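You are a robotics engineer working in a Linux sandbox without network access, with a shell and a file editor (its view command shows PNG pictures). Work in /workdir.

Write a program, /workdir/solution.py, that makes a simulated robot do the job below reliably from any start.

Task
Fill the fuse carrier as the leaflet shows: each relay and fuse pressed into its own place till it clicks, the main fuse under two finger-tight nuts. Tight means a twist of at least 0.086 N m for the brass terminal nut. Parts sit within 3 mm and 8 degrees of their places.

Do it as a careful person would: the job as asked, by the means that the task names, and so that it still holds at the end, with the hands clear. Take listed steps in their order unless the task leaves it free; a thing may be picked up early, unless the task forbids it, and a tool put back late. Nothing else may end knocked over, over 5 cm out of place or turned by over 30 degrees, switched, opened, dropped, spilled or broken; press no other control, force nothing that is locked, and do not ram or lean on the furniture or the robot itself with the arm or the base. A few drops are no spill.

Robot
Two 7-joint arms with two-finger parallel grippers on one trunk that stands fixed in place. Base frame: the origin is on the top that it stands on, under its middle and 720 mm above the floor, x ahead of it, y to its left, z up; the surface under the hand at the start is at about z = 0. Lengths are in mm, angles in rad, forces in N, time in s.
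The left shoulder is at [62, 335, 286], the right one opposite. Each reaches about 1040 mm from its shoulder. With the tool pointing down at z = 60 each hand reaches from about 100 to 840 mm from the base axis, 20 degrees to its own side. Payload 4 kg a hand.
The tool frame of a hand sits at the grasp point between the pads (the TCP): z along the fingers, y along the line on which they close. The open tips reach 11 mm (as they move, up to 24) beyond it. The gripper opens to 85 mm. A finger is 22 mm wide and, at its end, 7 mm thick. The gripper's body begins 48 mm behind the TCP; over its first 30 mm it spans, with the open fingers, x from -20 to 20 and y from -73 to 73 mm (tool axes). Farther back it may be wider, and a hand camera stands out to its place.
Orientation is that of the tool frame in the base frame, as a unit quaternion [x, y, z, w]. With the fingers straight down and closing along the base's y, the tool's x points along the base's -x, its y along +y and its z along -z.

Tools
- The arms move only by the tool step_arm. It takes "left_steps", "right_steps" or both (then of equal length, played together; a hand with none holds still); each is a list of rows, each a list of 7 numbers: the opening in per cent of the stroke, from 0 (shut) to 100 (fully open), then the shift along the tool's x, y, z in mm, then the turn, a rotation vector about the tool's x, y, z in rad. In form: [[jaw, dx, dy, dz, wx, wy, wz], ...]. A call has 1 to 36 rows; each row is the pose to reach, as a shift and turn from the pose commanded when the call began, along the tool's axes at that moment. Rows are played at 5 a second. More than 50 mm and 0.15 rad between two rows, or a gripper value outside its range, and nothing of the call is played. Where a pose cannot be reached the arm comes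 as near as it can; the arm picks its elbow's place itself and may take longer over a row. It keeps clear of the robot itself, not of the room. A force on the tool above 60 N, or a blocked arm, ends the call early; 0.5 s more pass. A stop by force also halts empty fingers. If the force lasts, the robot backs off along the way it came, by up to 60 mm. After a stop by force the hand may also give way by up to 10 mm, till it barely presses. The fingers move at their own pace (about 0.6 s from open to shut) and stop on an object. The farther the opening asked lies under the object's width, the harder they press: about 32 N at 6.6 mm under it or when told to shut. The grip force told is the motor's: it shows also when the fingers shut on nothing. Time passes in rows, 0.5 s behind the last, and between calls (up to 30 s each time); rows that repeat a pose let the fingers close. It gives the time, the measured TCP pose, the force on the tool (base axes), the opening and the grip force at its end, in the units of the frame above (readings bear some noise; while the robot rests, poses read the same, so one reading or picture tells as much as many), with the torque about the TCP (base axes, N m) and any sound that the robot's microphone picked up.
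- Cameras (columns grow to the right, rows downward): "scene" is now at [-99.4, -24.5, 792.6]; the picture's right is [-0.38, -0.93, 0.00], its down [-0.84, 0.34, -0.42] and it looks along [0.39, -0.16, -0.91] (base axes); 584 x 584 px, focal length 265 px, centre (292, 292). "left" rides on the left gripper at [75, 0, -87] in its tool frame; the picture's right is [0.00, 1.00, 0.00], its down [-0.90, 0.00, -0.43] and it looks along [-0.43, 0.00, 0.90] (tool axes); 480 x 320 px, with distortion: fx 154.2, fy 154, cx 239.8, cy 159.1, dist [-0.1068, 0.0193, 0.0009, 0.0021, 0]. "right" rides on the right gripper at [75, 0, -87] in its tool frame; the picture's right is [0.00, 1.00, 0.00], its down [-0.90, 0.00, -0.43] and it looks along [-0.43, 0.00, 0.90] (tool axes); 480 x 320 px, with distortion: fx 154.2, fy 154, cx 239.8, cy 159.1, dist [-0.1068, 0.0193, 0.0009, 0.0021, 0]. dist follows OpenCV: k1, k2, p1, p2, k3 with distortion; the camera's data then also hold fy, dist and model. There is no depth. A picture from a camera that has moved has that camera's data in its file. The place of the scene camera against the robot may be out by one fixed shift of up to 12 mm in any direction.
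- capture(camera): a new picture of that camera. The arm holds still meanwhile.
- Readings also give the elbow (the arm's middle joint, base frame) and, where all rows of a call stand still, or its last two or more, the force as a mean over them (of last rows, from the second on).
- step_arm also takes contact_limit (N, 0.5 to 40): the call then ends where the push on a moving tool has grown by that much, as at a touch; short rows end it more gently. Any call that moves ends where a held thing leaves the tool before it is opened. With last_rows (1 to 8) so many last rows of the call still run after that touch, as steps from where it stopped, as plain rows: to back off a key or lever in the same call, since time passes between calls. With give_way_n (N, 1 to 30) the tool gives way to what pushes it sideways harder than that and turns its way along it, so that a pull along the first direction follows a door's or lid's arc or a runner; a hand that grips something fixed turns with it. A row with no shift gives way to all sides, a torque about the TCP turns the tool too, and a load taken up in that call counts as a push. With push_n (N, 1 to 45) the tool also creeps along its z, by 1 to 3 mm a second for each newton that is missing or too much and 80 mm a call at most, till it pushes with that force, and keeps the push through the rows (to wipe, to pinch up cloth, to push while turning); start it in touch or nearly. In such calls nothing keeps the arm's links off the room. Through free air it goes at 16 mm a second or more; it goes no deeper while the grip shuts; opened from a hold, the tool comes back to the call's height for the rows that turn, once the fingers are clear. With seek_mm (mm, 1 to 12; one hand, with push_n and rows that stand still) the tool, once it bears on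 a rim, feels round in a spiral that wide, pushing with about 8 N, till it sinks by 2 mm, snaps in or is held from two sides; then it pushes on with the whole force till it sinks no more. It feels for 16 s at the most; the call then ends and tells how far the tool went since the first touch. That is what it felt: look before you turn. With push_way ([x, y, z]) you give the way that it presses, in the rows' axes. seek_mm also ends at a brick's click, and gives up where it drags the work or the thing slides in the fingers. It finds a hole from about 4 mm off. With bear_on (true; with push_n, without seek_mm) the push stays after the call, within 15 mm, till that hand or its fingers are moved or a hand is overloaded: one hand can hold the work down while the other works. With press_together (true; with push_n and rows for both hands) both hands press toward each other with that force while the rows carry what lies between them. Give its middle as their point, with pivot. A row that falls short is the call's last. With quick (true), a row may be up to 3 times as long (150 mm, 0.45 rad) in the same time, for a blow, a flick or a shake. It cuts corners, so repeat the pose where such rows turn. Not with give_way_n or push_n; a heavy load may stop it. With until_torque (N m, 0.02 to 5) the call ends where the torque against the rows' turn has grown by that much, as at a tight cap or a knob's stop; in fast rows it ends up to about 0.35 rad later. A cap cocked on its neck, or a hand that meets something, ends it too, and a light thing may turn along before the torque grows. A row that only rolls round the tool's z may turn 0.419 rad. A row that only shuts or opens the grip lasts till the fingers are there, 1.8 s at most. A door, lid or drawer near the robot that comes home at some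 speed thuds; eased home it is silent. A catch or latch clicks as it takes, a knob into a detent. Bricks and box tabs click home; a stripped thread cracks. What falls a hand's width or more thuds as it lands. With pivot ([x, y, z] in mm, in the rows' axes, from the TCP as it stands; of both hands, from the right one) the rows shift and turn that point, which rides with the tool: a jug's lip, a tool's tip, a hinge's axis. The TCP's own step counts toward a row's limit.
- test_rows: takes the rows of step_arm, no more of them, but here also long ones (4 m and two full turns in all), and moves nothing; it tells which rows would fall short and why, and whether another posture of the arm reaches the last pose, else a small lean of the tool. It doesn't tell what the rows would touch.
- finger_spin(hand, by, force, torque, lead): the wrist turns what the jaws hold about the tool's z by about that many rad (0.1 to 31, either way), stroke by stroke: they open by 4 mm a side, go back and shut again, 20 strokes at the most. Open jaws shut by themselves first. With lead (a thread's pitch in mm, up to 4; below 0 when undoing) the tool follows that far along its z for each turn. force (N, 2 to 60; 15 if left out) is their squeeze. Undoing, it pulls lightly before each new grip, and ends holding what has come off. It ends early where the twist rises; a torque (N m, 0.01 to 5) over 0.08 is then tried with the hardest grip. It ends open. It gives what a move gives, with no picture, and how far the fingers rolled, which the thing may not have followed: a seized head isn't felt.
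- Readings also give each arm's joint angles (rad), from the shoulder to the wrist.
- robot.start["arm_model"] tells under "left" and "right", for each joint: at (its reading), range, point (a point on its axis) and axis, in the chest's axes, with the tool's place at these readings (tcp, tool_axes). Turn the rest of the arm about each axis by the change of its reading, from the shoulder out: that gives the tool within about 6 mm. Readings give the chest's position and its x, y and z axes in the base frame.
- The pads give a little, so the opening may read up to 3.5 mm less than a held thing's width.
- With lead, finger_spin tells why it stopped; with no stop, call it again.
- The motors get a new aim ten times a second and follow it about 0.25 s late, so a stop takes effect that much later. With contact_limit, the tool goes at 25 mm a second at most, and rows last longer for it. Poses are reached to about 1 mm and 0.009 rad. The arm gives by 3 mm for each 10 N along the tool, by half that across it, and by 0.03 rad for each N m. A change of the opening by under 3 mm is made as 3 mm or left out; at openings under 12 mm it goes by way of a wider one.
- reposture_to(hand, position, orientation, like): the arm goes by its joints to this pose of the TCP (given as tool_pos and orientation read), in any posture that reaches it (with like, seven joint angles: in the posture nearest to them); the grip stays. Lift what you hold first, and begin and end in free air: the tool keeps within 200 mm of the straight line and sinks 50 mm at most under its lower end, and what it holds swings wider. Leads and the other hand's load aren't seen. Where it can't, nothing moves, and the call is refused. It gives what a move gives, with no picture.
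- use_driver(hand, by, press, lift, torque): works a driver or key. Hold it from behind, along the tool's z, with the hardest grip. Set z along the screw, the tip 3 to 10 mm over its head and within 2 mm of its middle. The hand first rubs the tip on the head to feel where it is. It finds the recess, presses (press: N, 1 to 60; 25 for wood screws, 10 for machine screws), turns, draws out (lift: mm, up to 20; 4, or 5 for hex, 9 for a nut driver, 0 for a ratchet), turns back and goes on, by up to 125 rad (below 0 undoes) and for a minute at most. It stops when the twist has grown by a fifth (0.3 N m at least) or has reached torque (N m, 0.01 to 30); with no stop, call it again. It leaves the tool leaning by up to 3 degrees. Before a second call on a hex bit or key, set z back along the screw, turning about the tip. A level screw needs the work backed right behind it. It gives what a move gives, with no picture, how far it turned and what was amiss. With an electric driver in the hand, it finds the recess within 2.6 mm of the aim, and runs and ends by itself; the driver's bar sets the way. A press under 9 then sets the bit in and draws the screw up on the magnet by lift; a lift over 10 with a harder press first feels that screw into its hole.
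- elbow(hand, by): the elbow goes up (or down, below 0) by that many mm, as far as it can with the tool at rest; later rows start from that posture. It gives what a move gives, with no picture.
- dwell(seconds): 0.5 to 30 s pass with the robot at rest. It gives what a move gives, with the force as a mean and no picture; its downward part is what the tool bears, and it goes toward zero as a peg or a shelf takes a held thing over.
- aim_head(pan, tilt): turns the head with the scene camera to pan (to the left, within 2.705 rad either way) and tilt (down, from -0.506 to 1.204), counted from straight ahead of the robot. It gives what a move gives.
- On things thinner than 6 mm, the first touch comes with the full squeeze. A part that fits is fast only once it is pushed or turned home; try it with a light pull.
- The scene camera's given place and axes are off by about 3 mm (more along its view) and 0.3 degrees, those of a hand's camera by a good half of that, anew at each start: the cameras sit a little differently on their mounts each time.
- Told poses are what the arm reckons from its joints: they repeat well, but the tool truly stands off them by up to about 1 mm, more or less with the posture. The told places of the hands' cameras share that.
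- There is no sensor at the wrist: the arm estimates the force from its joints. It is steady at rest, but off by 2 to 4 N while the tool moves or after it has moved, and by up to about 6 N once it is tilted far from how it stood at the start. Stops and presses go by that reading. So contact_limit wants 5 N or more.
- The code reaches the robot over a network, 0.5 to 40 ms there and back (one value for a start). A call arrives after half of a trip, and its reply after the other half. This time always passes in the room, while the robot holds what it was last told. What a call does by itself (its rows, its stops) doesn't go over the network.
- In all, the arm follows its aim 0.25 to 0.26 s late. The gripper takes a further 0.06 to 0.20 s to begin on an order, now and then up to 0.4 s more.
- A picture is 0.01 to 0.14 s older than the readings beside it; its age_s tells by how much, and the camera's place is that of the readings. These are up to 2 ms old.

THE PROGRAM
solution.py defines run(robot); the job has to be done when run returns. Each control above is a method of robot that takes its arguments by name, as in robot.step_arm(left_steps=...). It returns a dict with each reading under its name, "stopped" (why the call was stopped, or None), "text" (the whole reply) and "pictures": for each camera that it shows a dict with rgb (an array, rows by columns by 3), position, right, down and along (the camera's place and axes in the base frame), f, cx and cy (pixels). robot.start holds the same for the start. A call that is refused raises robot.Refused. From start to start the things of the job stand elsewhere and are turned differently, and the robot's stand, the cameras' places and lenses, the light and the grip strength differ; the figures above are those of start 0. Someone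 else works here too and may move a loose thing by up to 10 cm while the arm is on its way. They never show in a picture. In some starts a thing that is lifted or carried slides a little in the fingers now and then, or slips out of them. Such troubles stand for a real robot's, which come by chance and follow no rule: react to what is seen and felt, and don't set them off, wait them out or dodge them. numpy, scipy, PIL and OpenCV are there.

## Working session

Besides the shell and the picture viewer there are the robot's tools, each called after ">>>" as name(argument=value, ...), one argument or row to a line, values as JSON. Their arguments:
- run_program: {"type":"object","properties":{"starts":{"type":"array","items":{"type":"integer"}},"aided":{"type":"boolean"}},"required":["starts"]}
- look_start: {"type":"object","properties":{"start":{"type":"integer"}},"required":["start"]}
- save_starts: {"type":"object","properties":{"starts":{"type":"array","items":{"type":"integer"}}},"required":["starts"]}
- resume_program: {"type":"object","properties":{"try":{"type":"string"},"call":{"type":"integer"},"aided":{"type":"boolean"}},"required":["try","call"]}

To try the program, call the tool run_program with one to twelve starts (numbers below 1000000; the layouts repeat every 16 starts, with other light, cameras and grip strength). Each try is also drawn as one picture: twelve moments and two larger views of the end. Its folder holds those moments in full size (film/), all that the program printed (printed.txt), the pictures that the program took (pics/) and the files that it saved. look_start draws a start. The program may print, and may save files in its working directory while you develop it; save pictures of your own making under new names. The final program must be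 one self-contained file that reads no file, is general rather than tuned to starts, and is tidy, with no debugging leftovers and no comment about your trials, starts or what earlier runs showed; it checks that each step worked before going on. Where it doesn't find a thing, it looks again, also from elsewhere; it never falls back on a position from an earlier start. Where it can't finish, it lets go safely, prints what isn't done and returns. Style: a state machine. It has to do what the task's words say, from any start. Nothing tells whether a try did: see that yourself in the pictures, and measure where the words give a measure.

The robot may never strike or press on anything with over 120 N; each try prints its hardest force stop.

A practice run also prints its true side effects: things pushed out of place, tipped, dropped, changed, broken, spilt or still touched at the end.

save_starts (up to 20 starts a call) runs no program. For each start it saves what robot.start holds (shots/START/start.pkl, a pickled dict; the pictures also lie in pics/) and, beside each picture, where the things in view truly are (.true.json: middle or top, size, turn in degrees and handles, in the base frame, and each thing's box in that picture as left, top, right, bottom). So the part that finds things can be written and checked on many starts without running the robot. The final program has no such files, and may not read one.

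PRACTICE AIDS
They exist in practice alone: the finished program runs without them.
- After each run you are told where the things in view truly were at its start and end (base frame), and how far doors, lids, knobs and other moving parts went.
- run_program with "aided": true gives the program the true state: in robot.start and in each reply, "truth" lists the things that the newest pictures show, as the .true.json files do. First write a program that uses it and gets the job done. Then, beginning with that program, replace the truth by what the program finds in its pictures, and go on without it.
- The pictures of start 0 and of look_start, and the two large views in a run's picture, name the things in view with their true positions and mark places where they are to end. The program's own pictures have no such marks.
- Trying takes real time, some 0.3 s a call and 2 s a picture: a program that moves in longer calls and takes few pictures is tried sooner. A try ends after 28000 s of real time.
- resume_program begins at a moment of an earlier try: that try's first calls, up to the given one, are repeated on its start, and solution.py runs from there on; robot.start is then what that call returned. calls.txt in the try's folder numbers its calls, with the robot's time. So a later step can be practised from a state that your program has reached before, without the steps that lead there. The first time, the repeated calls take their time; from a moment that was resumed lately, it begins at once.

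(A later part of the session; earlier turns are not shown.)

```bash
cd /workdir; cat src/50_plan.py src/55_search.py src/25_room.py
```

```text
# ---------------------------------------------------------------- choosing grasps and places

STAND_OFF = 70.0
HOVER = 85.0
OVER_RIM = 22.0
THREAD_LENGTH = 8.0
STRAIGHT_DOWN = [(Z * STAND_OFF,)]
HAND_OVER_COST = 3.0
PARK_COST = 16.0


class Grasp:
    """A pose of the tool in a part's frame. A rough one only serves to get the part out into the open."""

    def __init__(self, tool, width, cost=0.0, rough=False, margin=1.0):
        self.tool, self.width, self.cost, self.rough = tool, width, cost, rough
        self.margin = margin        # the room that the hand wants with it
        self.lean = math.acos(np.clip(-tool[2, 2], -1, 1))


@functools.lru_cache(maxsize=None)
def grasps_of(kind):
    """The grasps with the pads flat on two sides of a part's body, the firmest first."""
    middle, half = (kind.low + kind.high) / 2, (kind.high - kind.low) / 2
    grasps = []
    for along, across in itertools.permutations(range(3), 2):
        if np.ptp(kind.corners[:, across]) > 2 * half[across] + 1:
            continue
        aside, width = 3 - along - across, 2 * half[across]
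        face = np.stack(np.meshgrid(*[np.arange(0.5 - h, h) if i != across else [0] for i, h in enumerate(half)]), -1)
        face = middle + face.reshape(-1, 3)
        deepest = min(2 * half[along] - (3.5 if kind is NUT else 1.7), 21)
        depths = [deepest] + [depth for depth in (14, 10.5, 8, 6, 4.3) if depth < deepest - 1.2]
        for sign, flip, depth, lean, slide in itertools.product(
                (1, -1), (1, -1), depths, (0, 0.1, -0.1, 0.26, -0.26, 0.46, -0.46, 0.68, -0.68),
                (0, 4, -4, 8, -8, 12, -12, 15, -15)):
            approach, closing = sign * np.eye(3)[along], flip * np.eye(3)[across]
            rotation = np.array([np.cross(closing, approach), closing, approach]).T @ spins(lean, 1)
            tip = middle + approach * (depth - half[along] - PAD_HALF * abs(math.sin(lean))) + slide * np.eye(3)[aside]
            local = (face - tip) @ rotation
            area = np.count_nonzero((np.abs(local[:, 0]) < PAD_HALF) & (local[:, 2] < 0))
            if area >= 50:
                cost = 1.2 * math.log(460 / area) + 2.5 * abs(lean) + 0.03 * abs(slide)
                grasps.append(Grasp(pose(tip - tip_reach(width) * rotation[:, 2], rotation), width, cost))
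    return sorted(grasps, key=lambda grasp: grasp.cost)


def rough_grasps(thing):
    """Grasps from above at any turn, across whatever corners of the part lie between the pads."""
    corners = [solid.corners() for solid in thing.solids()]
    shares = np.linspace(0, 1, 8)[:, None, None, None]
    points = np.vstack([(c[:, None] + shares * (c - c[:, None])).reshape(-1, 3) for c in corners])
    grasps = []
    for yaw, lean, slide, lift in itertools.product(np.arange(24) * math.pi / 12, (0, 0.3, -0.3), (0, 6, -6, 12, -12),
                                                    (1.7, 4.5, 7.7)):
        frame = pose((*thing.middle[:2], points[:, 2].min() + lift), turn(Z * yaw) @ DOWN) @ pose(X * slide)
        frame = moved(frame @ pose(rotation=spins(lean, 1)), Z * PAD_HALF * abs(math.sin(lean)))
        local = apply(inverse(frame), points)
        local = local[(np.abs(local[:, 0]) < PAD_HALF) & (local[:, 2] < -1.5)]
        if len(local) < 20:
            continue
        low, high = local[:, 1].min(), local[:, 1].max()
        skew = abs(local[local[:, 1] < low + 1, 0].mean() - local[local[:, 1] > high - 1, 0].mean()) / (high - low + 1)
        if 7 < high - low < 72 and skew < 0.5:
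            tool = frame @ pose((0, (low + high) / 2, -tip_reach(high - low)))
            cost = 3 + 3 * skew + 2.5 * abs(lean) + 0.06 * abs(slide) + 0.2 * lift
            grasps.append(Grasp(inverse(thing.frame) @ tool, high - low, cost, rough=True))
    return sorted(grasps, key=lambda grasp: grasp.cost)


@functools.lru_cache(maxsize=50000)
def hands_fit(a, b):
    """Whether two hands leave each other room on one part, while either is open."""
    return all(hand_clearance(inverse(one.tool) @ two.tool, two.width + 10, hand_bulk(round(one.width)))
               > 1.2 + a.margin for one, two in ((a, b), (b, a)))


def overhead_posture(arm, room):
    """A posture with the hand over the carrier's sockets, in which it can roll all the way round."""
    bulk, options = Bulk(room.solids()), []
    for x, y, z in itertools.product((0, 50), (20, -40, 80), (110, 150)):
        station = arm.station([pose(apply(room.carrier, (x, y, z)), DOWN)], bulk)
        if station:
            postures = station.postures[:, 0] * [1, 1, 1, 1, 1, 1, 0]
            costs = arm.discomfort(postures) + travel_cost(postures[:, :6], arm.joints[:6])
            options.append((costs.min() + (x + abs(y - 20) + z) / 60, postures[costs.argmin()]))
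    if not options:
        raise Trouble(f"the {arm.hand} hand doesn't reach over the carrier")
    return min(options, key=lambda option: option[0])[1]


class Move:
    """A planned use of one arm: its grasp, the part's frame, the station, how wide it opens there, and the cost."""

    def __init__(self, grasp, frame, station, opening, cost):
        self.grasp, self.frame, self.station, self.opening, self.cost = grasp, frame, station, opening, cost
        self.arm, self.tool = station.arm, frame @ grasp.tool


class Planner:
    """Plans how one step's part gets from where it is to its place."""

    def __init__(self, rig, step):
        self.rig, self.room, self.step, self.kind = rig, rig.room, step, LEAFLET[step][0]
        self.fixed = Bulk(self.room.bounds() + self.room.fixtures())
        self.round_place = Bulk(self.fixed.solids + self.room.fitted_solids()).near(self.room.place(step)[:3, 3], 260)
        self.seatings = {}
        self.shunned = []

    def shun(self, arm, tool):
        """Notes an arm's pose that didn't work out."""
        self.shunned.append((arm, tool))
        self.seatings.clear()

    def dislike(self, arm, tool):
        return sum(1.5 for other, bad in self.shunned
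                   if other is arm and apart(bad, tool)[0] < 25 and apart(bad, tool)[1] < 0.3)

    def entry(self, arm, grasp, frame, ways, bulk, plays, rolls=()):
        """The move that brings a grasp down to a frame, or None.

        It takes the first of some ways in that the arm can go, each a list of offsets, and the widest play that fits.
        With rolls, the hand stops short by the length of a nut's thread and has to be free to roll there.
        """
        tool = moved(frame @ grasp.tool, Z * THREAD_LENGTH * bool(len(rolls)))
        for play in plays:
            room = hand_clearance(tool, grasp.width + play, bulk)
            if room > grasp.margin:
                break
        else:
            return None
        rolled = [rolled_by(tool, roll) for roll in rolls]
        for way in ways:
            poses = [moved(tool, offset) for offset in way] + [tool] + rolled
            station = arm.station(poses, self.fixed)
            if station and all(hand_clearance(passed, grasp.width + play, bulk) > grasp.margin
                               for passed in [poses[0], moved(tool, Z * 12), moved(tool, Z * 30)] + rolled):
                break
        else:
            return None
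        cost = 0.1 * (plays[0] - play) + 0.3 * max(1.7 - room, 0) + self.dislike(arm, tool)
        return Move(grasp, frame, station, grasp.width + play, cost)

    def may_seat(self, grasp):
        if self.kind is NUT:
            return grasp.lean < 0.06 and np.linalg.norm(inverse(grasp.tool)[:2, 3]) < 1.8
        return grasp.lean < 0.5

    def seat_frames(self, grasp, inward):
        """Groups of frames in which the part may go home, each with its cost; the better groups come first.

        A nut goes on with the fingers closing along the main fuse, and tilts a little where the arm needs that.
        """
        place = self.room.place(self.step)
        frames = [rolled_by(place, k * math.pi) for k in range(self.kind.symmetry)]
        if self.kind is not NUT:
            return [list(zip(frames, (0, 0.8)))]
        closing = math.atan2(*grasp.tool[1::-1, 1])
        tilting = np.cross(Z, unit(inward)) * np.sign(np.linalg.norm(inward) - 450)
        return [[(twisted(rolled_by(frame, -closing), tilt * tilting), 200 * tilt) for frame in frames]
                for tilt in (0, 0.02, 0.035, 0.05, 0.07, 0.1)]

    def seating(self, arm, grasp):
        """The best move that puts the part home with a grasp, or None."""
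        if grasp.rough or not self.may_seat(grasp):
            return None
        if (arm, grasp) not in self.seatings:
            inward = (arm.chain.shoulder - self.room.place(self.step)[:3, 3]) * (1, 1, 0)
            ways = [(Z * HOVER + shift, Z * OVER_RIM) for shift in (0, 35 * unit(inward), 25 * X)]
            rolls = np.linspace(0, STROKE, 7)[1:] if self.kind is NUT else ()
            moves = []
            for group in self.seat_frames(grasp, inward):
                for frame, cost in group if not moves else ():
                    move = self.entry(arm, grasp, frame, ways, self.round_place, (9, 6, 3.5), rolls)
                    if move:
                        move.cost += cost + 4 * grasp.lean + min(move.station.costs.min(), 4)
                        moves.append(move)
            self.seatings[arm, grasp] = min(moves, key=lambda move: move.cost, default=None)
        return self.seatings[arm, grasp]

    def takers(self, arm):
        """The arm's ways to put the part home, the best first."""
        if arm not in self.seatings:
            grasps = [grasp for grasp in grasps_of(self.kind) if grasp.lean < 0.3]
            moves = filter(None, (self.seating(arm, grasp) for grasp in grasps[:500]))
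            self.seatings[arm] = sorted(itertools.islice(moves, 80), key=lambda move: move.grasp.cost + move.cost)
        return self.seatings[arm]

    def take_overs(self, giver, grasp):
        """The other arm's seating moves whose grasps fit beside the giver's, the best first."""
        return (move for move in self.takers(giver.other) if not grasp.rough and hands_fit(grasp, move.grasp))

    def onward(self, arm, grasp):
        """The cost of the rest of the step once an arm holds the part."""
        seating = self.seating(arm, grasp)
        if seating:
            return seating.cost
        taker = next(self.take_overs(arm, grasp), None)
        return HAND_OVER_COST + taker.grasp.cost + taker.cost if taker else PARK_COST

    def least_onward(self, arm, grasp):
        if self.may_seat(grasp) and self.takers(arm):
            return self.takers(arm)[0].cost - 0.5
        takers = self.takers(arm.other)
        return min(HAND_OVER_COST + takers[0].grasp.cost + takers[0].cost, PARK_COST) if takers else PARK_COST

    def best_pick(self, grasps, frame, bulk):
        best, floors = None, {}
        for grasp, arm in itertools.product(grasps, self.rig.arms):
            if best and grasp.cost + floors.get(arm, 0) + self.least_onward(arm, grasp) > best.cost:
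                continue
            move = self.entry(arm, grasp, frame, STRAIGHT_DOWN, bulk, (14, 9, 5))
            if move:
                move.cost += 0.5 * move.station.cost()
                floors[arm] = min(floors.get(arm, np.inf) + 0.01, move.cost)
                move.cost += grasp.cost
                if not best or move.cost + self.least_onward(arm, grasp) < best.cost:
                    move.cost += self.onward(arm, grasp)
                    best = move if not best or move.cost < best.cost else best
        return best

    def pick(self, thing):
        """The best move that takes up a loose part, its cost being that of the whole step; or None."""
        bulk = Bulk(self.room.solids(but=thing)).near(thing.middle, 260)
        square = [grasp for grasp in grasps_of(self.kind) if thing.frame[2, :3] @ grasp.tool[:3, 2] < -0.7]
        return self.best_pick(square, thing.frame, bulk) or self.best_pick(rough_grasps(thing), thing.frame, bulk)

    def backdrop(self, tool, point):
        """How much bare top lies behind a point as a hand's camera sees it, from 0 to 1."""
        eye = apply(tool, CAMERA_MOUNT[:3, 3])
        if eye[2] < point[2] + 30:
            return 0.0
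        behind = eye + (point - eye) * eye[2] / (eye[2] - point[2])
        room = Bulk(self.room.fixtures()).distance(behind[None])[0]
        return float(ramp(room, 20, 90) * self.room.on_bench(behind, 90))

    def meeting(self, giver, held, seating):
        """Stations for a hand-over, one for the giver and one for the taker; or None."""
        taker, random = giver.other, giver.random
        turns = Rotation.random(4000, random_state=random).as_matrix()
        give, take = turns @ held.tool[:3, 2], turns @ seating.grasp.tool[:3, 2]
        turns = turns[(give[:, 2] < 0.15) & (take[:, 2] < 0.15) & (giver.side * (take - give)[:, 1] > 0.5)]
        furniture, options = Bulk(self.room.fixtures()), []
        for rotation in turns[:220]:
            frame = pose(random.uniform((170, -280, 85), (450, 280, 230)), rotation)
            a, b = frame @ held.tool, frame @ seating.grasp.tool
            giving = giver.station([a, backed(a, STAND_OFF)])
            taking = giving and taker.station([backed(b, STAND_OFF), b])
            if taking:
                taking.costs = taking.costs + seating.station.costs_from(taking.postures[:, 1]).min(axis=1)
                below = furniture.distance(frame[None, :3, 3] * (1, 1, 0))[0]
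                sight = sum(self.backdrop(backed(tool, STAND_OFF), frame[:3, 3]) for tool in (a, b))
                cost = frame[2, 3] / 90 + 1.5 * ramp(below, 70, 10) - (1.5 if giver.load.colour in PLAIN else 0.6) * sight
                options.append((cost + giving.cost() + taking.cost(), giving, taking))
        bulk = Bulk(self.room.solids())
        for _, *stations in sorted(options, key=lambda option: option[0])[:60]:
            giving, taking = (station.only(np.min([station.arm.clearance(joints, bulk) for joints in
                                                   station.postures.transpose(1, 0, 2)], axis=0) > 16)
                              for station in stations)
            if giving and taking:
                giving = giving.only([giving.costs_from(giver.joints).argmin()])
                there = Bulk(giver.solids(giving.postures[0, 0]))
                gone = Bulk(giver.solids(giving.postures[0, 1]))
                taking = taking.only(np.min([taker.clearance(taking.postures[:, k], bulk, LINKS)
                                             for k, bulk in ((0, there), (1, there), (1, gone))], axis=0) > 25)
                if taking and taker.clearance(taking.postures[:, 0], there).max() > 0:
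                    return giving, taking
        return None

    def parking(self, arm, grasp):
        """The move that lays the held part on a free spot from which the step can go on, or None."""
        thing = arm.load
        if grasp.rough:
            upright = thing.frame[:3, :3]
        else:
            up = max(np.vstack([np.eye(3), -np.eye(3)]), key=lambda axis: -axis @ grasp.tool[:3, 2])
            upright = turn_onto(up, Z)
        bulk = Bulk(self.room.solids())
        spots = level_grid(pose(), np.arange(140, 500, 30.0), np.arange(-330, 331, 30.0)).reshape(-1, 3)
        room = Bulk(self.room.solids()[1:]).distance(spots + 12 * Z)
        rank = np.abs(spots[:, 1]) / 100 + np.abs(spots[:, 0] - 280) / 150 + np.maximum(75 - room, 0) / 10
        options = []
        for spot, yaw in itertools.product(spots[np.argsort(rank)[:8]], np.arange(8) * math.pi / 4):
            frame = pose(spot, turn(Z * yaw) @ upright)
            tips = apply(frame @ grasp.tool, hand_skin(round(grasp.width))[0])
            frame = moved(frame, Z * max(0.3 - apply(frame, thing.kind.corners)[:, 2].min(), 1.5 - tips[:, 2].min()))
            move = self.entry(arm, grasp, frame, STRAIGHT_DOWN, bulk.near(spot, 260), (12,))
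            if move:
                options.append((move.cost + 0.5 * move.station.cost() + 0.1 * len(options) ** 0.5, move))
        moves = [move for _, move in sorted(options, key=lambda option: option[0])]
        for move in moves[:6] if not grasp.rough else ():
            thing.frame = move.frame
            again = self.pick(thing)
            if again and again.cost < PARK_COST:
                return move
        return moves[0] if moves else None

    def lookout(self, target, distance):
        """The best station from which a hand's camera looks down on a target; or None."""
        bulk, options = Bulk(self.room.solids()), []
        for arm, yaw, (slant, heading) in itertools.product(
                self.rig.arms, np.arange(8) * math.pi / 4 + self.rig.arms[0].random.uniform(0, 0.8),
                ((0.3, 0), (0.0, 0), (0.4, 1.4), (0.4, -1.4), (0.55, 0))):
            ray = turn(Z * (yaw + heading)) @ (math.sin(slant), 0, -math.cos(slant))
            rotation = turn(Z * yaw) @ DOWN
            rotation = turn(0.6 * turn_of(turn_onto(rotation @ (-0.3, 0, 0.954), ray))) @ rotation
            tool = pose(target - distance * ray - rotation @ CAMERA_MOUNT[:3, 3], rotation)
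            station = min(tool[0, 3], apply(tool, -Z * arm.chain.hand)[0]) > 50 and arm.station([tool])
            if station:
                cost = station.cost() + 6 * self.room.hidden(target, tool) + slant + self.dislike(arm, tool)
                options.append((cost, station))
        for _, station in sorted(options, key=lambda option: option[0]):
            station = station.only(station.arm.clearance(station.postures[:, 0], bulk) > 10)
            if station:
                return station
        return self.lookout(target, distance + 45) if distance < 330 else None


# ---------------------------------------------------------------- searching the bench

class Search:
    """How likely each place on the bench still is to hold a part that hasn't been seen."""

    def __init__(self, room):
        self.room = room
        self.places = level_grid(pose(Z * 5), np.arange(0, room.bench[1, 0], 20), np.arange(*room.bench[:, 1], 20))
        x, y, _ = np.moveaxis(apply(inverse(room.leaflet), self.places), -1, 0)
        self.open = ((x < -10) | (np.abs(y) > 240)) & (Bulk(POST + room.columns).distance(self.places) > 10)
        x, y, _ = np.moveaxis(self.places - room.carrier[:3, 3], -1, 0)
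        self.usual = (soft_box(x, 290, 30) * soft_box(y, 470, 30) + 0.02) * self.open
        self.doubt = self.usual.copy()

    def around(self, point, spread):
        return np.exp(-0.5 * ((self.places - point)[..., :2] ** 2).sum(axis=-1) / spread ** 2)

    def note(self, view):
        """Takes in what a view shows."""
        take_stock(view, self.room)
        raised = Bulk(self.room.furniture()).distance(self.places) < 4
        seen = sees_well(view, self.places) & (raised | view.shows(self.places, view.bare))
        self.doubt *= np.where(seen, 0.05 + 0.35 * ramp(view.scale(self.places), 1.6, 2.9), 1)

    def miss(self, point):
        """Notes that a part has gone from a place."""
        self.doubt += self.open * (self.around(point, 60) + 0.2 * self.around(point, 160)) + 0.01 * self.usual

    def target(self):
        """The place to look at next, and from how far."""
        weight = cv2.GaussianBlur(self.doubt, (0, 0), 3.5) * self.open
        place = self.places[np.unravel_index(weight.argmax(), weight.shape)]
        self.doubt *= 1 - 0.6 * self.around(place, 70)
        return place + 20 * Z, 190 + 90 * float(ramp(weight.max(), 0.1, 0.4))


# ---------------------------------------------------------------- what stands and lies about

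class Thing:
    """A part that has been seen."""

    def __init__(self, kind, colour, frame, merit=0.0, others=()):
        self.kind, self.colour, self.frame = kind, colour, frame
        self.merit = merit          # how well the pictures bear it out, from 0 to 1
        self.others = others        # the other sorts that it might be
        self.blur = 0.0             # millimetres to a pixel in the best picture of it
        self.examined = False       # it was seen from close by and from two sides
        self.failures = 0           # tries to take it that came to nothing

    @property
    def middle(self):
        return self.frame[:3, 3]

    @property
    def sort(self):
        return self.kind, self.colour

    @property
    def name(self):
        return f"{self.colour} {self.kind.name}"

    def solids(self):
        return placed(self.kind.solids, self.frame)


class Room:
    """The bench and all that is known to be on it."""

    def __init__(self, shoulders):
        self.columns = [disc(x, y, radius, low, z + high) for x, y, z in shoulders
                        for radius, low, high in ((50, 0, 0), (62, z - 55, 60))]
        self.bench = None           # lowest and highest x and y
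        self.carrier = self.leaflet = self.rack = None
        self.loose = []
        self.fitted = {}

    def furniture(self):
        known = ((CARRIER + STUDS, self.carrier), (LEAFLET_STAND, self.leaflet), ([RACK], self.rack))
        return [solid for shape, frame in known if frame is not None for solid in placed(shape, frame)]

    def fixtures(self):
        return POST + self.columns + self.furniture()

    def bounds(self):
        """The top, and walls round the bench's far edge and its sides."""
        if self.leaflet is None:
            return [block(0, 0, 3000, 3000, -500, 0), block(1000, 0, 500, 3000, 0, 280)]
        (_, right), (far, left) = self.bench
        return [block(0, 0, 3000, 3000, -500, 0), block(far + 500, 0, 500, 3000, 0, 2000),
                block(0, right - 500, 3000, 500, 0, 2000), block(0, left + 500, 3000, 500, 0, 2000)]

    def fitted_solids(self):
        return [solid for thing in self.fitted.values() for solid in thing.solids()]

    def solids(self, but=None):
        loose = [solid for thing in self.loose if thing is not but for solid in thing.solids()]
        return self.bounds() + self.fixtures() + self.fitted_solids() + loose

    def place(self, step):
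        """The frame of a step's part when it is home."""
        kind, _, x, y = LEAFLET[step]
        return self.carrier @ pose((x, y, kind.seat))

    def hidden(self, target, tool):
        """How far the fixtures stand between a hand's camera and a part at a point, from 0 to 1."""
        eye = apply(tool, CAMERA_MOUNT[:3, 3])
        line = np.linspace(target + 30 * unit(eye - target), eye, 30)
        return float(ramp(Bulk(self.fixtures()).distance(line).min(), 14, 4))

    def on_bench(self, points, margin):
        flat = np.asarray(points)[..., :2]
        return ((flat > self.bench[0] + margin) & (flat < self.bench[1] - margin)).all(axis=-1)

    def tops(self):
        """The raised level faces that a part may lie on: their frames and half sizes."""
        faces = ((self.carrier, HOUSING.half[:2]), (self.rack, RACK.half[:2]))
        return [(frame, half) for frame, half in faces if frame is not None]
```

```bash
cd /workdir; cat src/40_parts.py
```

```text
# ---------------------------------------------------------------- finding the parts

# Colours as shares of red, green and blue, after the picture is balanced on the bench's top.
TOP_TONE = np.array([0.787, 1.0, 0.796], np.float32)
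SHARES = {"red": (0.68, 0.17, 0.15), "orange": (0.595, 0.305, 0.1), "brass": (0.485, 0.375, 0.14),
          "yellow": (0.495, 0.41, 0.095), "green": (0.195, 0.555, 0.25), "blue": (0.14, 0.28, 0.58),
          "pink": (0.425, 0.262, 0.313)}
PLAIN = ("black", "grey")
WOOD_HUE = 0.54


def hue_and_strength(shares):
    """Polar coordinates of colours about a point between grey and the top's green."""
    shares = np.asarray(shares, np.float32)
    red, green, blue = np.moveaxis(shares - np.float32((0.322, 0.354, 0.324)), -1, 0)
    a, b = (2 * red - green - blue) / math.sqrt(6), (green - blue) / math.sqrt(2)
    return np.arctan2(b, a), np.hypot(a, b)


class Tints:
    """What each pixel of a view says for and against the parts' materials."""

    def __init__(self, view, top_colour):
        tone = view.rgb * (TOP_TONE / top_colour)
        soft = cv2.GaussianBlur(tone, (0, 0), 0.6) + 0.03
        shares = soft / soft.sum(axis=2, keepdims=True)
        self.hue, self.strength = hue_and_strength(shares)
        green, light = shares[..., 1] - 1 / 3, tone.mean(axis=2)
        weight = ((np.abs(green - 0.05) < 0.028) & (self.strength < 0.09) & (light > 0.4) & (view.bare > 0))

        def nearby(values, usual):
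            sums = [cv2.GaussianBlur(cv2.resize(image, None, fx=0.25, fy=0.25, interpolation=cv2.INTER_AREA), (0, 0), 4)
                    for image in (values * weight, weight.astype(np.float32))]
            return cv2.resize((sums[0] + 0.01 * usual) / (sums[1] + 0.01), light.shape[::-1])

        self.light = light / nearby(light, TOP_TONE.mean())
        self.whiteness = tone.min(axis=2)
        self.vivid = ramp(self.strength, 0.06, 0.12)
        self.top = (ramp(green / nearby(green, 0.052), 0.25, 0.75) * ramp(self.light, 0.25, 0.45)
                    * ramp(self.light, 1.7, 1.3) * ramp(self.strength, 0.17, 0.1))
        self.free, self.bare = view.free.astype(np.float32), view.bare.astype(np.float32)
        self.wood = view.wood
        root = cv2.GaussianBlur(np.sqrt(tone + 0.02), (0, 0), 0.5)
        self.slopes = [cv2.Sobel(root, -1, *way, ksize=1) / 2 for way in ((1, 0), (0, 1))]
        self.cache = {}

    def own(self, colour):
        """How surely each pixel has a colour."""
        if colour in PLAIN:
            return (1 - self.top) * (1 - self.vivid) * self.bare
        off = np.abs(wrap(self.hue - hue_and_strength(SHARES[colour])[0]))
        own = ramp(off, 0.36, 0.2) * (ramp(self.strength, 0.1, 0.17) if colour == "green" else self.vivid)
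        if colour in ("orange", "brass", "yellow"):
            own *= 1 - self.wood * np.maximum(ramp(np.abs(wrap(self.hue - WOOD_HUE)), 0.2, 0.12),
                                              ramp(self.strength, 0.2, 0.14))
        if colour == "blue":
            own *= np.maximum(self.bare, ramp(self.strength, 0.17, 0.22))
        return own * self.free

    def evidence(self, colour):
        """Two channels from -1 to 1: for a body of a colour, and for metal or white."""
        if colour not in self.cache:
            own, pale = self.own(colour), (1 - self.top) * (1 - self.vivid)
            other = 0.3 * self.free * (self.vivid if colour in PLAIN else 1)
            against = self.top * self.free
            body = own - (1 - own) * np.maximum(against, other)
            metal = 0.7 * (pale * self.bare - np.maximum(against, self.vivid * self.free) * (1 - pale))
            self.cache[colour] = np.dstack([body, metal]).astype(np.float32)
        return self.cache[colour]


PAINTS = {"body": (255, 0), "metal": (0, 255), "cap": (0, 255), "hole": (0, 0)}


@functools.lru_cache(maxsize=None)
def paint_list(kind):
    solids = kind.solids + kind.marks
    corners = [solid.corners() for solid in solids]
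    return solids, np.vstack(corners), np.cumsum([0] + [len(c) for c in corners])


def paint(view, kind, frame):
    """How a part would show: its cover of the pixels by body and by metal, and where that patch begins."""
    solids, corners, ends = paint_list(kind)
    pixels = view.project(apply(frame, corners))
    low = np.floor(pixels.min(axis=0)).astype(int) - 1
    width, height = np.minimum(np.ceil(pixels.max(axis=0)).astype(int) + 2 - low, 200)
    fine = np.round(((pixels - low + 0.5) * 4 - 0.5) * 4).astype(np.int32)
    canvas = np.zeros((4 * height, 4 * width, 2), np.uint8)
    eye = (view.eye - frame[:3, 3]) @ frame[:3, :3]

    def layer(i):
        """The body lies at 0; what sticks out of a face is before or behind it as that face is seen or not."""
        centre = solids[i].frame[:3, 3]
        if i == 0:
            return 0
        axis = np.abs((centre - solids[0].frame[:3, 3]) / (solids[0].half + solids[0].radius)).argmax()
        outward = np.sign(centre[axis] - solids[0].frame[axis, 3])
        before = outward * (eye[axis] - solids[0].frame[axis, 3]) > solids[0].half[axis] + solids[0].radius * (axis < 2)
        return i if before else i - len(solids)

    for i in sorted(range(len(solids)), key=layer):
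        cv2.fillConvexPoly(canvas, cv2.convexHull(fine[ends[i]:ends[i + 1]]), PAINTS[solids[i].material], shift=2)
    return cv2.resize(canvas, (width, height), interpolation=cv2.INTER_AREA).astype(np.float32) / 255, low


def patch(image, low, shape):
    """A piece of an image, with zeros beyond its border."""
    out = np.zeros(tuple(shape[:2]) + image.shape[2:], np.float32)
    x0, y0 = np.maximum(low, 0)
    x1, y1 = np.minimum(low + shape[1::-1], image.shape[1::-1])
    if x1 > x0 and y1 > y0:
        out[y0 - low[1]:y1 - low[1], x0 - low[0]:x1 - low[0]] = image[y0:y1, x0:x1]
    return out


def support(views, kind, colour, frame):
    """The evidence for a part in a frame, and the most that the views could give, both in pixels."""
    total = most = 0.0
    for view in views:
        cover, low = paint(view, kind, frame)
        total += float((cover * patch(view.tints.evidence(colour), low, cover.shape)).sum())
        most += float((cover[..., 0] * patch(view.tints.free, low, cover.shape)).sum()
                      + 0.4 * (cover[..., 1] * patch(view.tints.bare, low, cover.shape)).sum())
    return total, most


@functools.lru_cache(maxsize=None)
def edge_list(kind):
    """Points on a part's edges, with the edges' directions and the normals of the faces that meet there."""
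    rows = []
    for solid in kind.solids + kind.marks:
        centre, half = solid.frame[:3, 3], solid.half
        if solid.radius:
            for out, side in itertools.product(spins(np.arange(18) * math.pi / 9, 2)[:, 0], (Z, -Z)):
                inward = -1 if solid.material == "hole" else 1
                rows.append((centre + solid.radius * out + half * side, np.cross(Z, out), inward * out, side))
            continue
        for axis, one, two in itertools.product(range(3), (1, -1), (1, -1)):
            along, a, b = np.roll(np.eye(3), -axis, axis=0) * [[1], [one], [two]]
            count = int(half[axis] / (1.3 if half.min() > 2 else 2.2))
            rows += [(centre + half * (a + b + along * (2 * k + 1 - count) / count), along, a, b) for k in range(count)]
    return np.array(rows).transpose(1, 0, 2)


def edge_gauge(views, kind, frame):
    """A function that tells, for frames near a given one, how sharply the views show a part's edges (0 to 1)."""
    points, ways, ones, twos = edge_list(kind)
    body, probes = Bulk(kind.solids), []
    for view in views:
        sight = apply(inverse(frame), view.eye) - points
        sight /= np.linalg.norm(sight, axis=1, keepdims=True)
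        seen = np.maximum((sight * ones).sum(axis=1), (sight * twos).sum(axis=1)) > 0.03
        seen &= (body.distance(points + np.array([1, 3, 6, 10, 15, 22])[:, None, None] * sight) > 0).all(axis=0)
        seen &= view.shows(apply(frame, points))
        run = view.project(apply(frame, points + ways)) - view.project(apply(frame, points))
        if seen.any():
            probes.append((view, points[seen], (run / (np.linalg.norm(run, axis=1, keepdims=True) + 0.05))[seen]))

    def sharpness(trial):
        values = []
        for view, local, run in probes:
            across, down = (view.sample(slope, apply(trial, local)[None], cv2.INTER_CUBIC)[0] for slope in view.tints.slopes)
            step = np.linalg.norm(across * run[:, 1:] - down * run[:, :1], axis=1)
            values.append(step / (step + 0.12))
        return float(np.concatenate(values).mean()) if values else 0.0

    return sharpness


def resting_frames(kind, ground):
    """The turns in which a part may lie on a level top, each with its height and the index of that way to lie."""
    for index, up in enumerate(kind.rests):
        rotation = turn_onto(up, Z)
        height = -(kind.corners @ up).min()
        if ground == RACK_HEIGHT and kind is BLADE and up[2] > 0:
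            height = kind.seat
        half_turn = abs(up[2]) > 0.5 or kind is MAIN
        yaws = [0] if kind is NUT and half_turn else np.arange(12 if half_turn else 24) * math.pi / 12
        for yaw in yaws:
            yield index, pose(Z * (ground + height), turn(Z * yaw) @ rotation)


def ground_under(view, pixel, room):
    """Where the ray of a pixel meets the top that it shows."""
    for frame, half in room.tops():
        point = view.hit(pixel, frame[2, 3] + 6)
        if (np.abs(apply(inverse(frame), point)[:2]) < half - 3).all():
            return frame[2, 3]
    return 0.0


def guesses(view, pixel, ground, sort):
    """The best frame of a sort of part near a pixel for each way that it may lie, with its evidence."""
    kind, colour = sort
    evidence, best = view.tints.evidence(colour), {}
    for index, frame in resting_frames(kind, ground):
        core = apply(frame, (kind.low + kind.high) / 2)
        centre = view.hit(pixel, core[2])
        frame = moved(frame, centre - core)
        cover, low = paint(view, kind, frame)
        play = math.ceil(7 / view.scale(centre))
        field = patch(evidence, low - play, np.add(cover.shape[:2], 2 * play))
        match = cv2.matchTemplate(field, cover, cv2.TM_CCORR)
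        if match.max() > best.get(index, (0,))[0]:
            shift = np.array(np.unravel_index(match.argmax(), match.shape)[::-1]) - play
            best[index] = (match.max(), moved(frame, view.hit(pixel + shift, core[2]) - centre))
    return [(value * (0.9 if index else 1), index, frame) for index, (value, frame) in best.items()]


def settled(views, sort, frame):
    """Refines the frame of a part that lies flat, by its colours. Gives the evidence for it as well."""
    def frame_at(v):
        return twisted(moved(frame, (v[0], v[1], 0)), Z * v[2])

    best, value = climb(lambda v: support(views, *sort, frame_at(v))[0], np.zeros(3), (1.5, 1.5, 0.1), 2)
    return value, frame_at(best)


def sharpen(views, thing, props):
    """Refines a lying part's frame by its edges. Near one of the props it may lean or lie higher."""
    kind, frame = thing.kind, thing.frame
    ground, size = apply(frame, kind.corners)[:, 2].min(), max(support(views, *thing.sort, frame)[1], 1)
    ray = thing.middle - np.mean([view.eye for view in views], axis=0)
    sharpness = edge_gauge(views, kind, frame)

    def frame_at(v):
        x, y, yaw, lift, *lean = np.pad(v, (0, 6 - len(v)))
        trial = twisted(twisted(moved(frame, (x, y, 0)), Z * yaw), (*lean, 0))
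        return moved(trial, ray / ray[2] * (ground + abs(lift) - apply(trial, kind.corners)[:, 2].min()))

    def score(v):
        stray = 0.005 * abs(v[3]) + 0.04 * math.hypot(*v[4:]) if len(v) > 3 else 0
        return sharpness(frame_at(v)) + 0.25 * support(views, *thing.sort, frame_at(v))[0] / size - stray

    best = climb(score, np.zeros(3), (0.8, 0.8, 0.06), 3)[0]
    if props.distance(apply(frame, kind.corners)).min() < 4:
        leans = itertools.product((0, 0.25, -0.25, 0.5, -0.5), repeat=2)
        starts = [(*best, 0, *lean) for lean in leans] + [(*best, lift, 0, 0) for lift in (6, 12, 18)]
        best = max((climb(score, start, (0.8, 0.8, 0.06, 1.5, 0.1, 0.1), 3) for start in
                    sorted(starts, key=score)[-2:]), key=lambda result: result[1])[0]
    thing.frame = frame_at(best)


def colours_of(view, blob):
    """The colours that a blob of pixels may have, each with a weight."""
    tints = view.tints
    strength = tints.strength[blob]
    if np.median(tints.vivid[blob]) < 0.5:
        light = np.median(tints.light[blob])
        return {"black": ramp(light, 1.1, 0.7) ** 0.5, "grey": ramp(light, 0.55, 0.95) ** 0.5}
    sound = strength >= np.percentile(strength, 60)
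    hue = np.angle((strength * np.exp(1j * tints.hue[blob]))[sound].sum())
    return {colour: 1 - (wrap(hue - hue_and_strength(shares)[0]) / 0.55) ** 2 for colour, shares in SHARES.items()}


def identify(views, blob, room):
    """The part that a blob of the first view shows, or None."""
    view = views[0]
    depth = cv2.distanceTransform(blob.astype(np.uint8), cv2.DIST_L2, 3)
    pixel = np.array(ndimage.center_of_mass(np.maximum(depth - 0.6 * depth.max(), 0))[::-1])
    weights, ground = colours_of(view, blob), ground_under(view, pixel, room)
    ranked = sorted(((value * weights[sort[1]], index, sort, frame) for sort in SORTS if weights.get(sort[1], 0) > 0.5
                     for value, index, frame in guesses(view, pixel, ground, sort)), key=lambda guess: -guess[0])
    results = []
    for rough, index, sort, frame in ranked[:3 + len(views)]:
        if rough > 0.65 * ranked[0][0]:
            value, frame = settled(views, sort, frame)
            results.append((value * weights[sort[1]] * (0.9 if index else 1), sort, frame))
    if not results:
        return None
    best, sort, frame = max(results, key=lambda result: result[0])
    total, most = support(views, *sort, frame)
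    thing = Thing(*sort, frame, total / max(most, 1), {sort for value, sort, _ in results if value > 0.6 * best})
    thing.blur = view.scale(thing.middle)
    return thing if thing.merit > 0.4 else None


def blobs_in(view, room):
    """Masks of the patches that may be loose parts, the most vivid colours first, each with its place."""
    tints = view.tints
    clear = 1 - view.cover(room.fitted_solids() + placed(STUDS, room.carrier) + placed([SHEET], room.leaflet), 2.5)
    for colours, least in ((("green",), 70), (("blue",), 70), (("red", "pink"), 70), (("yellow", "brass"), 60),
                           (("orange",), 70), (("black",), 380)):
        mask = (np.max([tints.own(colour) for colour in colours], axis=0) > 0.5) & (clear > 0)
        mask = cv2.morphologyEx(mask.astype(np.uint8), cv2.MORPH_CLOSE, np.ones((3, 3), np.uint8))
        count, labels, stats, centres = cv2.connectedComponentsWithStats(mask)
        for i in np.nonzero(stats[1:, 4] > 8)[0] + 1:
            place = view.hit(centres[i], 6)
            if room.on_bench(place, 0) and least < stats[i, 4] * view.scale(place) ** 2 < 9000:
                yield labels == i, place


def sees_well(view, places, mask=None):
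    """Which places on the bench a view shows from above, near enough and with their surroundings."""
    around = np.asarray(places)[..., None, :] + [(14, 0, 0), (-14, 0, 0), (0, 14, 0), (0, -14, 0)]
    return (view.slant(places) < 0.9) & (view.scale(places) < 2.9) & view.shows(around, mask).all(axis=-1)


def take_stock(view, room):
    """Brings the list of loose parts up to date with a view."""
    taken = np.zeros_like(view.free)
    for thing in list(room.loose):
        total, most = support([view], *thing.sort, thing.frame)
        if sees_well(view, thing.middle, view.bare) and (total < 0.2 * most or view.scale(thing.middle) < 0.7 * thing.blur):
            room.loose.remove(thing)
        else:
            taken |= view.cover(thing.solids(), 4)
    for blob, place in blobs_in(view, room):
        for _ in range(2):
            rest = blob & (taken == 0)
            if rest.sum() < 0.35 * blob.sum() or not sees_well(view, place):
                break
            thing = identify([view], rest, room)
            if thing is None:
                break
            room.loose.append(thing)
            taken |= view.cover(thing.solids(), 4)


def examine(views, thing, room):
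    """What two near views show at the place of a loose part, or None."""
    others = views[0].cover([solid for other in room.loose if other is not thing for solid in other.solids()], 0)
    near = views[0].cover([disc(*thing.middle[:2], 22, thing.middle[2] - 8, thing.middle[2] + 14)], 0) > others
    blobs = [blob & (others == 0) for blob, _ in blobs_in(views[0], room) if (blob & near).sum() > 0.25 * blob.sum()]
    for blob in sorted(blobs, key=lambda blob: -(views[0].tints.own(thing.colour) * blob * near).sum())[:2]:
        found = identify(views, blob, room)
        if found:
            sharpen(views, found, Bulk(room.solids(but=thing)[1:]))
            return found
    return None


def whiteness_of(views, frame, patch_points):
    """How white a flat patch on a part's top shows, in the view that faces it best."""
    view = max(views, key=lambda view: unit(view.eye - frame[:3, 3]) @ frame[:3, 2])
    return float(view.sample(view.tints.whiteness, apply(frame, patch_points)).mean())


def right_way_round(views, thing):
    """A held part's frame, turned among those that look alike so that stripe or cap are where they show."""
    if thing.kind is RELAY:
        stripe = level_grid(pose(Z * RELAY.high[2]), np.linspace(-11.4, -9.4, 3), np.linspace(-7, 7, 8))
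        frames = [thing.frame @ pose(rotation=turn(Z * k * math.pi / 2)) for k in range(4)]
        whites = np.array([whiteness_of(views, frame, stripe) for frame in frames])
        return frames[np.abs(whites - np.median(whites)).argmax()]
    if thing.kind is CARTRIDGE:
        frames = [thing.frame, thing.frame @ pose(rotation=turn(X * math.pi))]
        return max(frames, key=lambda frame: support(views, *thing.sort, frame)[0])
    return thing.frame


def held_frame(views, thing, tool):
    """Where a held part sits: it may have slid along the pads and turned between them."""
    pivot = apply(tool, Z * (tip_reach(20) - 5))
    size = max(support(views, *thing.sort, thing.frame)[1], 1)
    sharpness = edge_gauge(views, thing.kind, thing.frame)

    def frame_at(v):
        swing = turn(tool[:3, 1] * v[2])
        return pose(pivot + swing @ (thing.middle - pivot) + tool[:3, :3] @ (v[0], 0, v[1]), swing @ thing.frame[:3, :3])

    def score(v):
        stray = HW[0] * math.log1p(math.hypot(v[0], HW[1] * v[1], HW[2] * v[2]) ** 2 / HW[3])
        return sharpness(frame_at(v)) + HW[4] * support(views, *thing.sort, frame_at(v))[0] / size - stray

    starts = sorted(itertools.product((0, -3, 3, -6, 6), (0, -3, 3, 6), (0, -0.2, 0.2, -0.4, 0.4)), key=score)[-3:]
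    results = [climb(score, start, (1.2, 1.2, 0.08), 4) for start in {(0, 0, 0), *starts}]
    return frame_at(max(results, key=lambda result: result[1])[0])
HW=[0.015,1.5,25,3,0.25]
```

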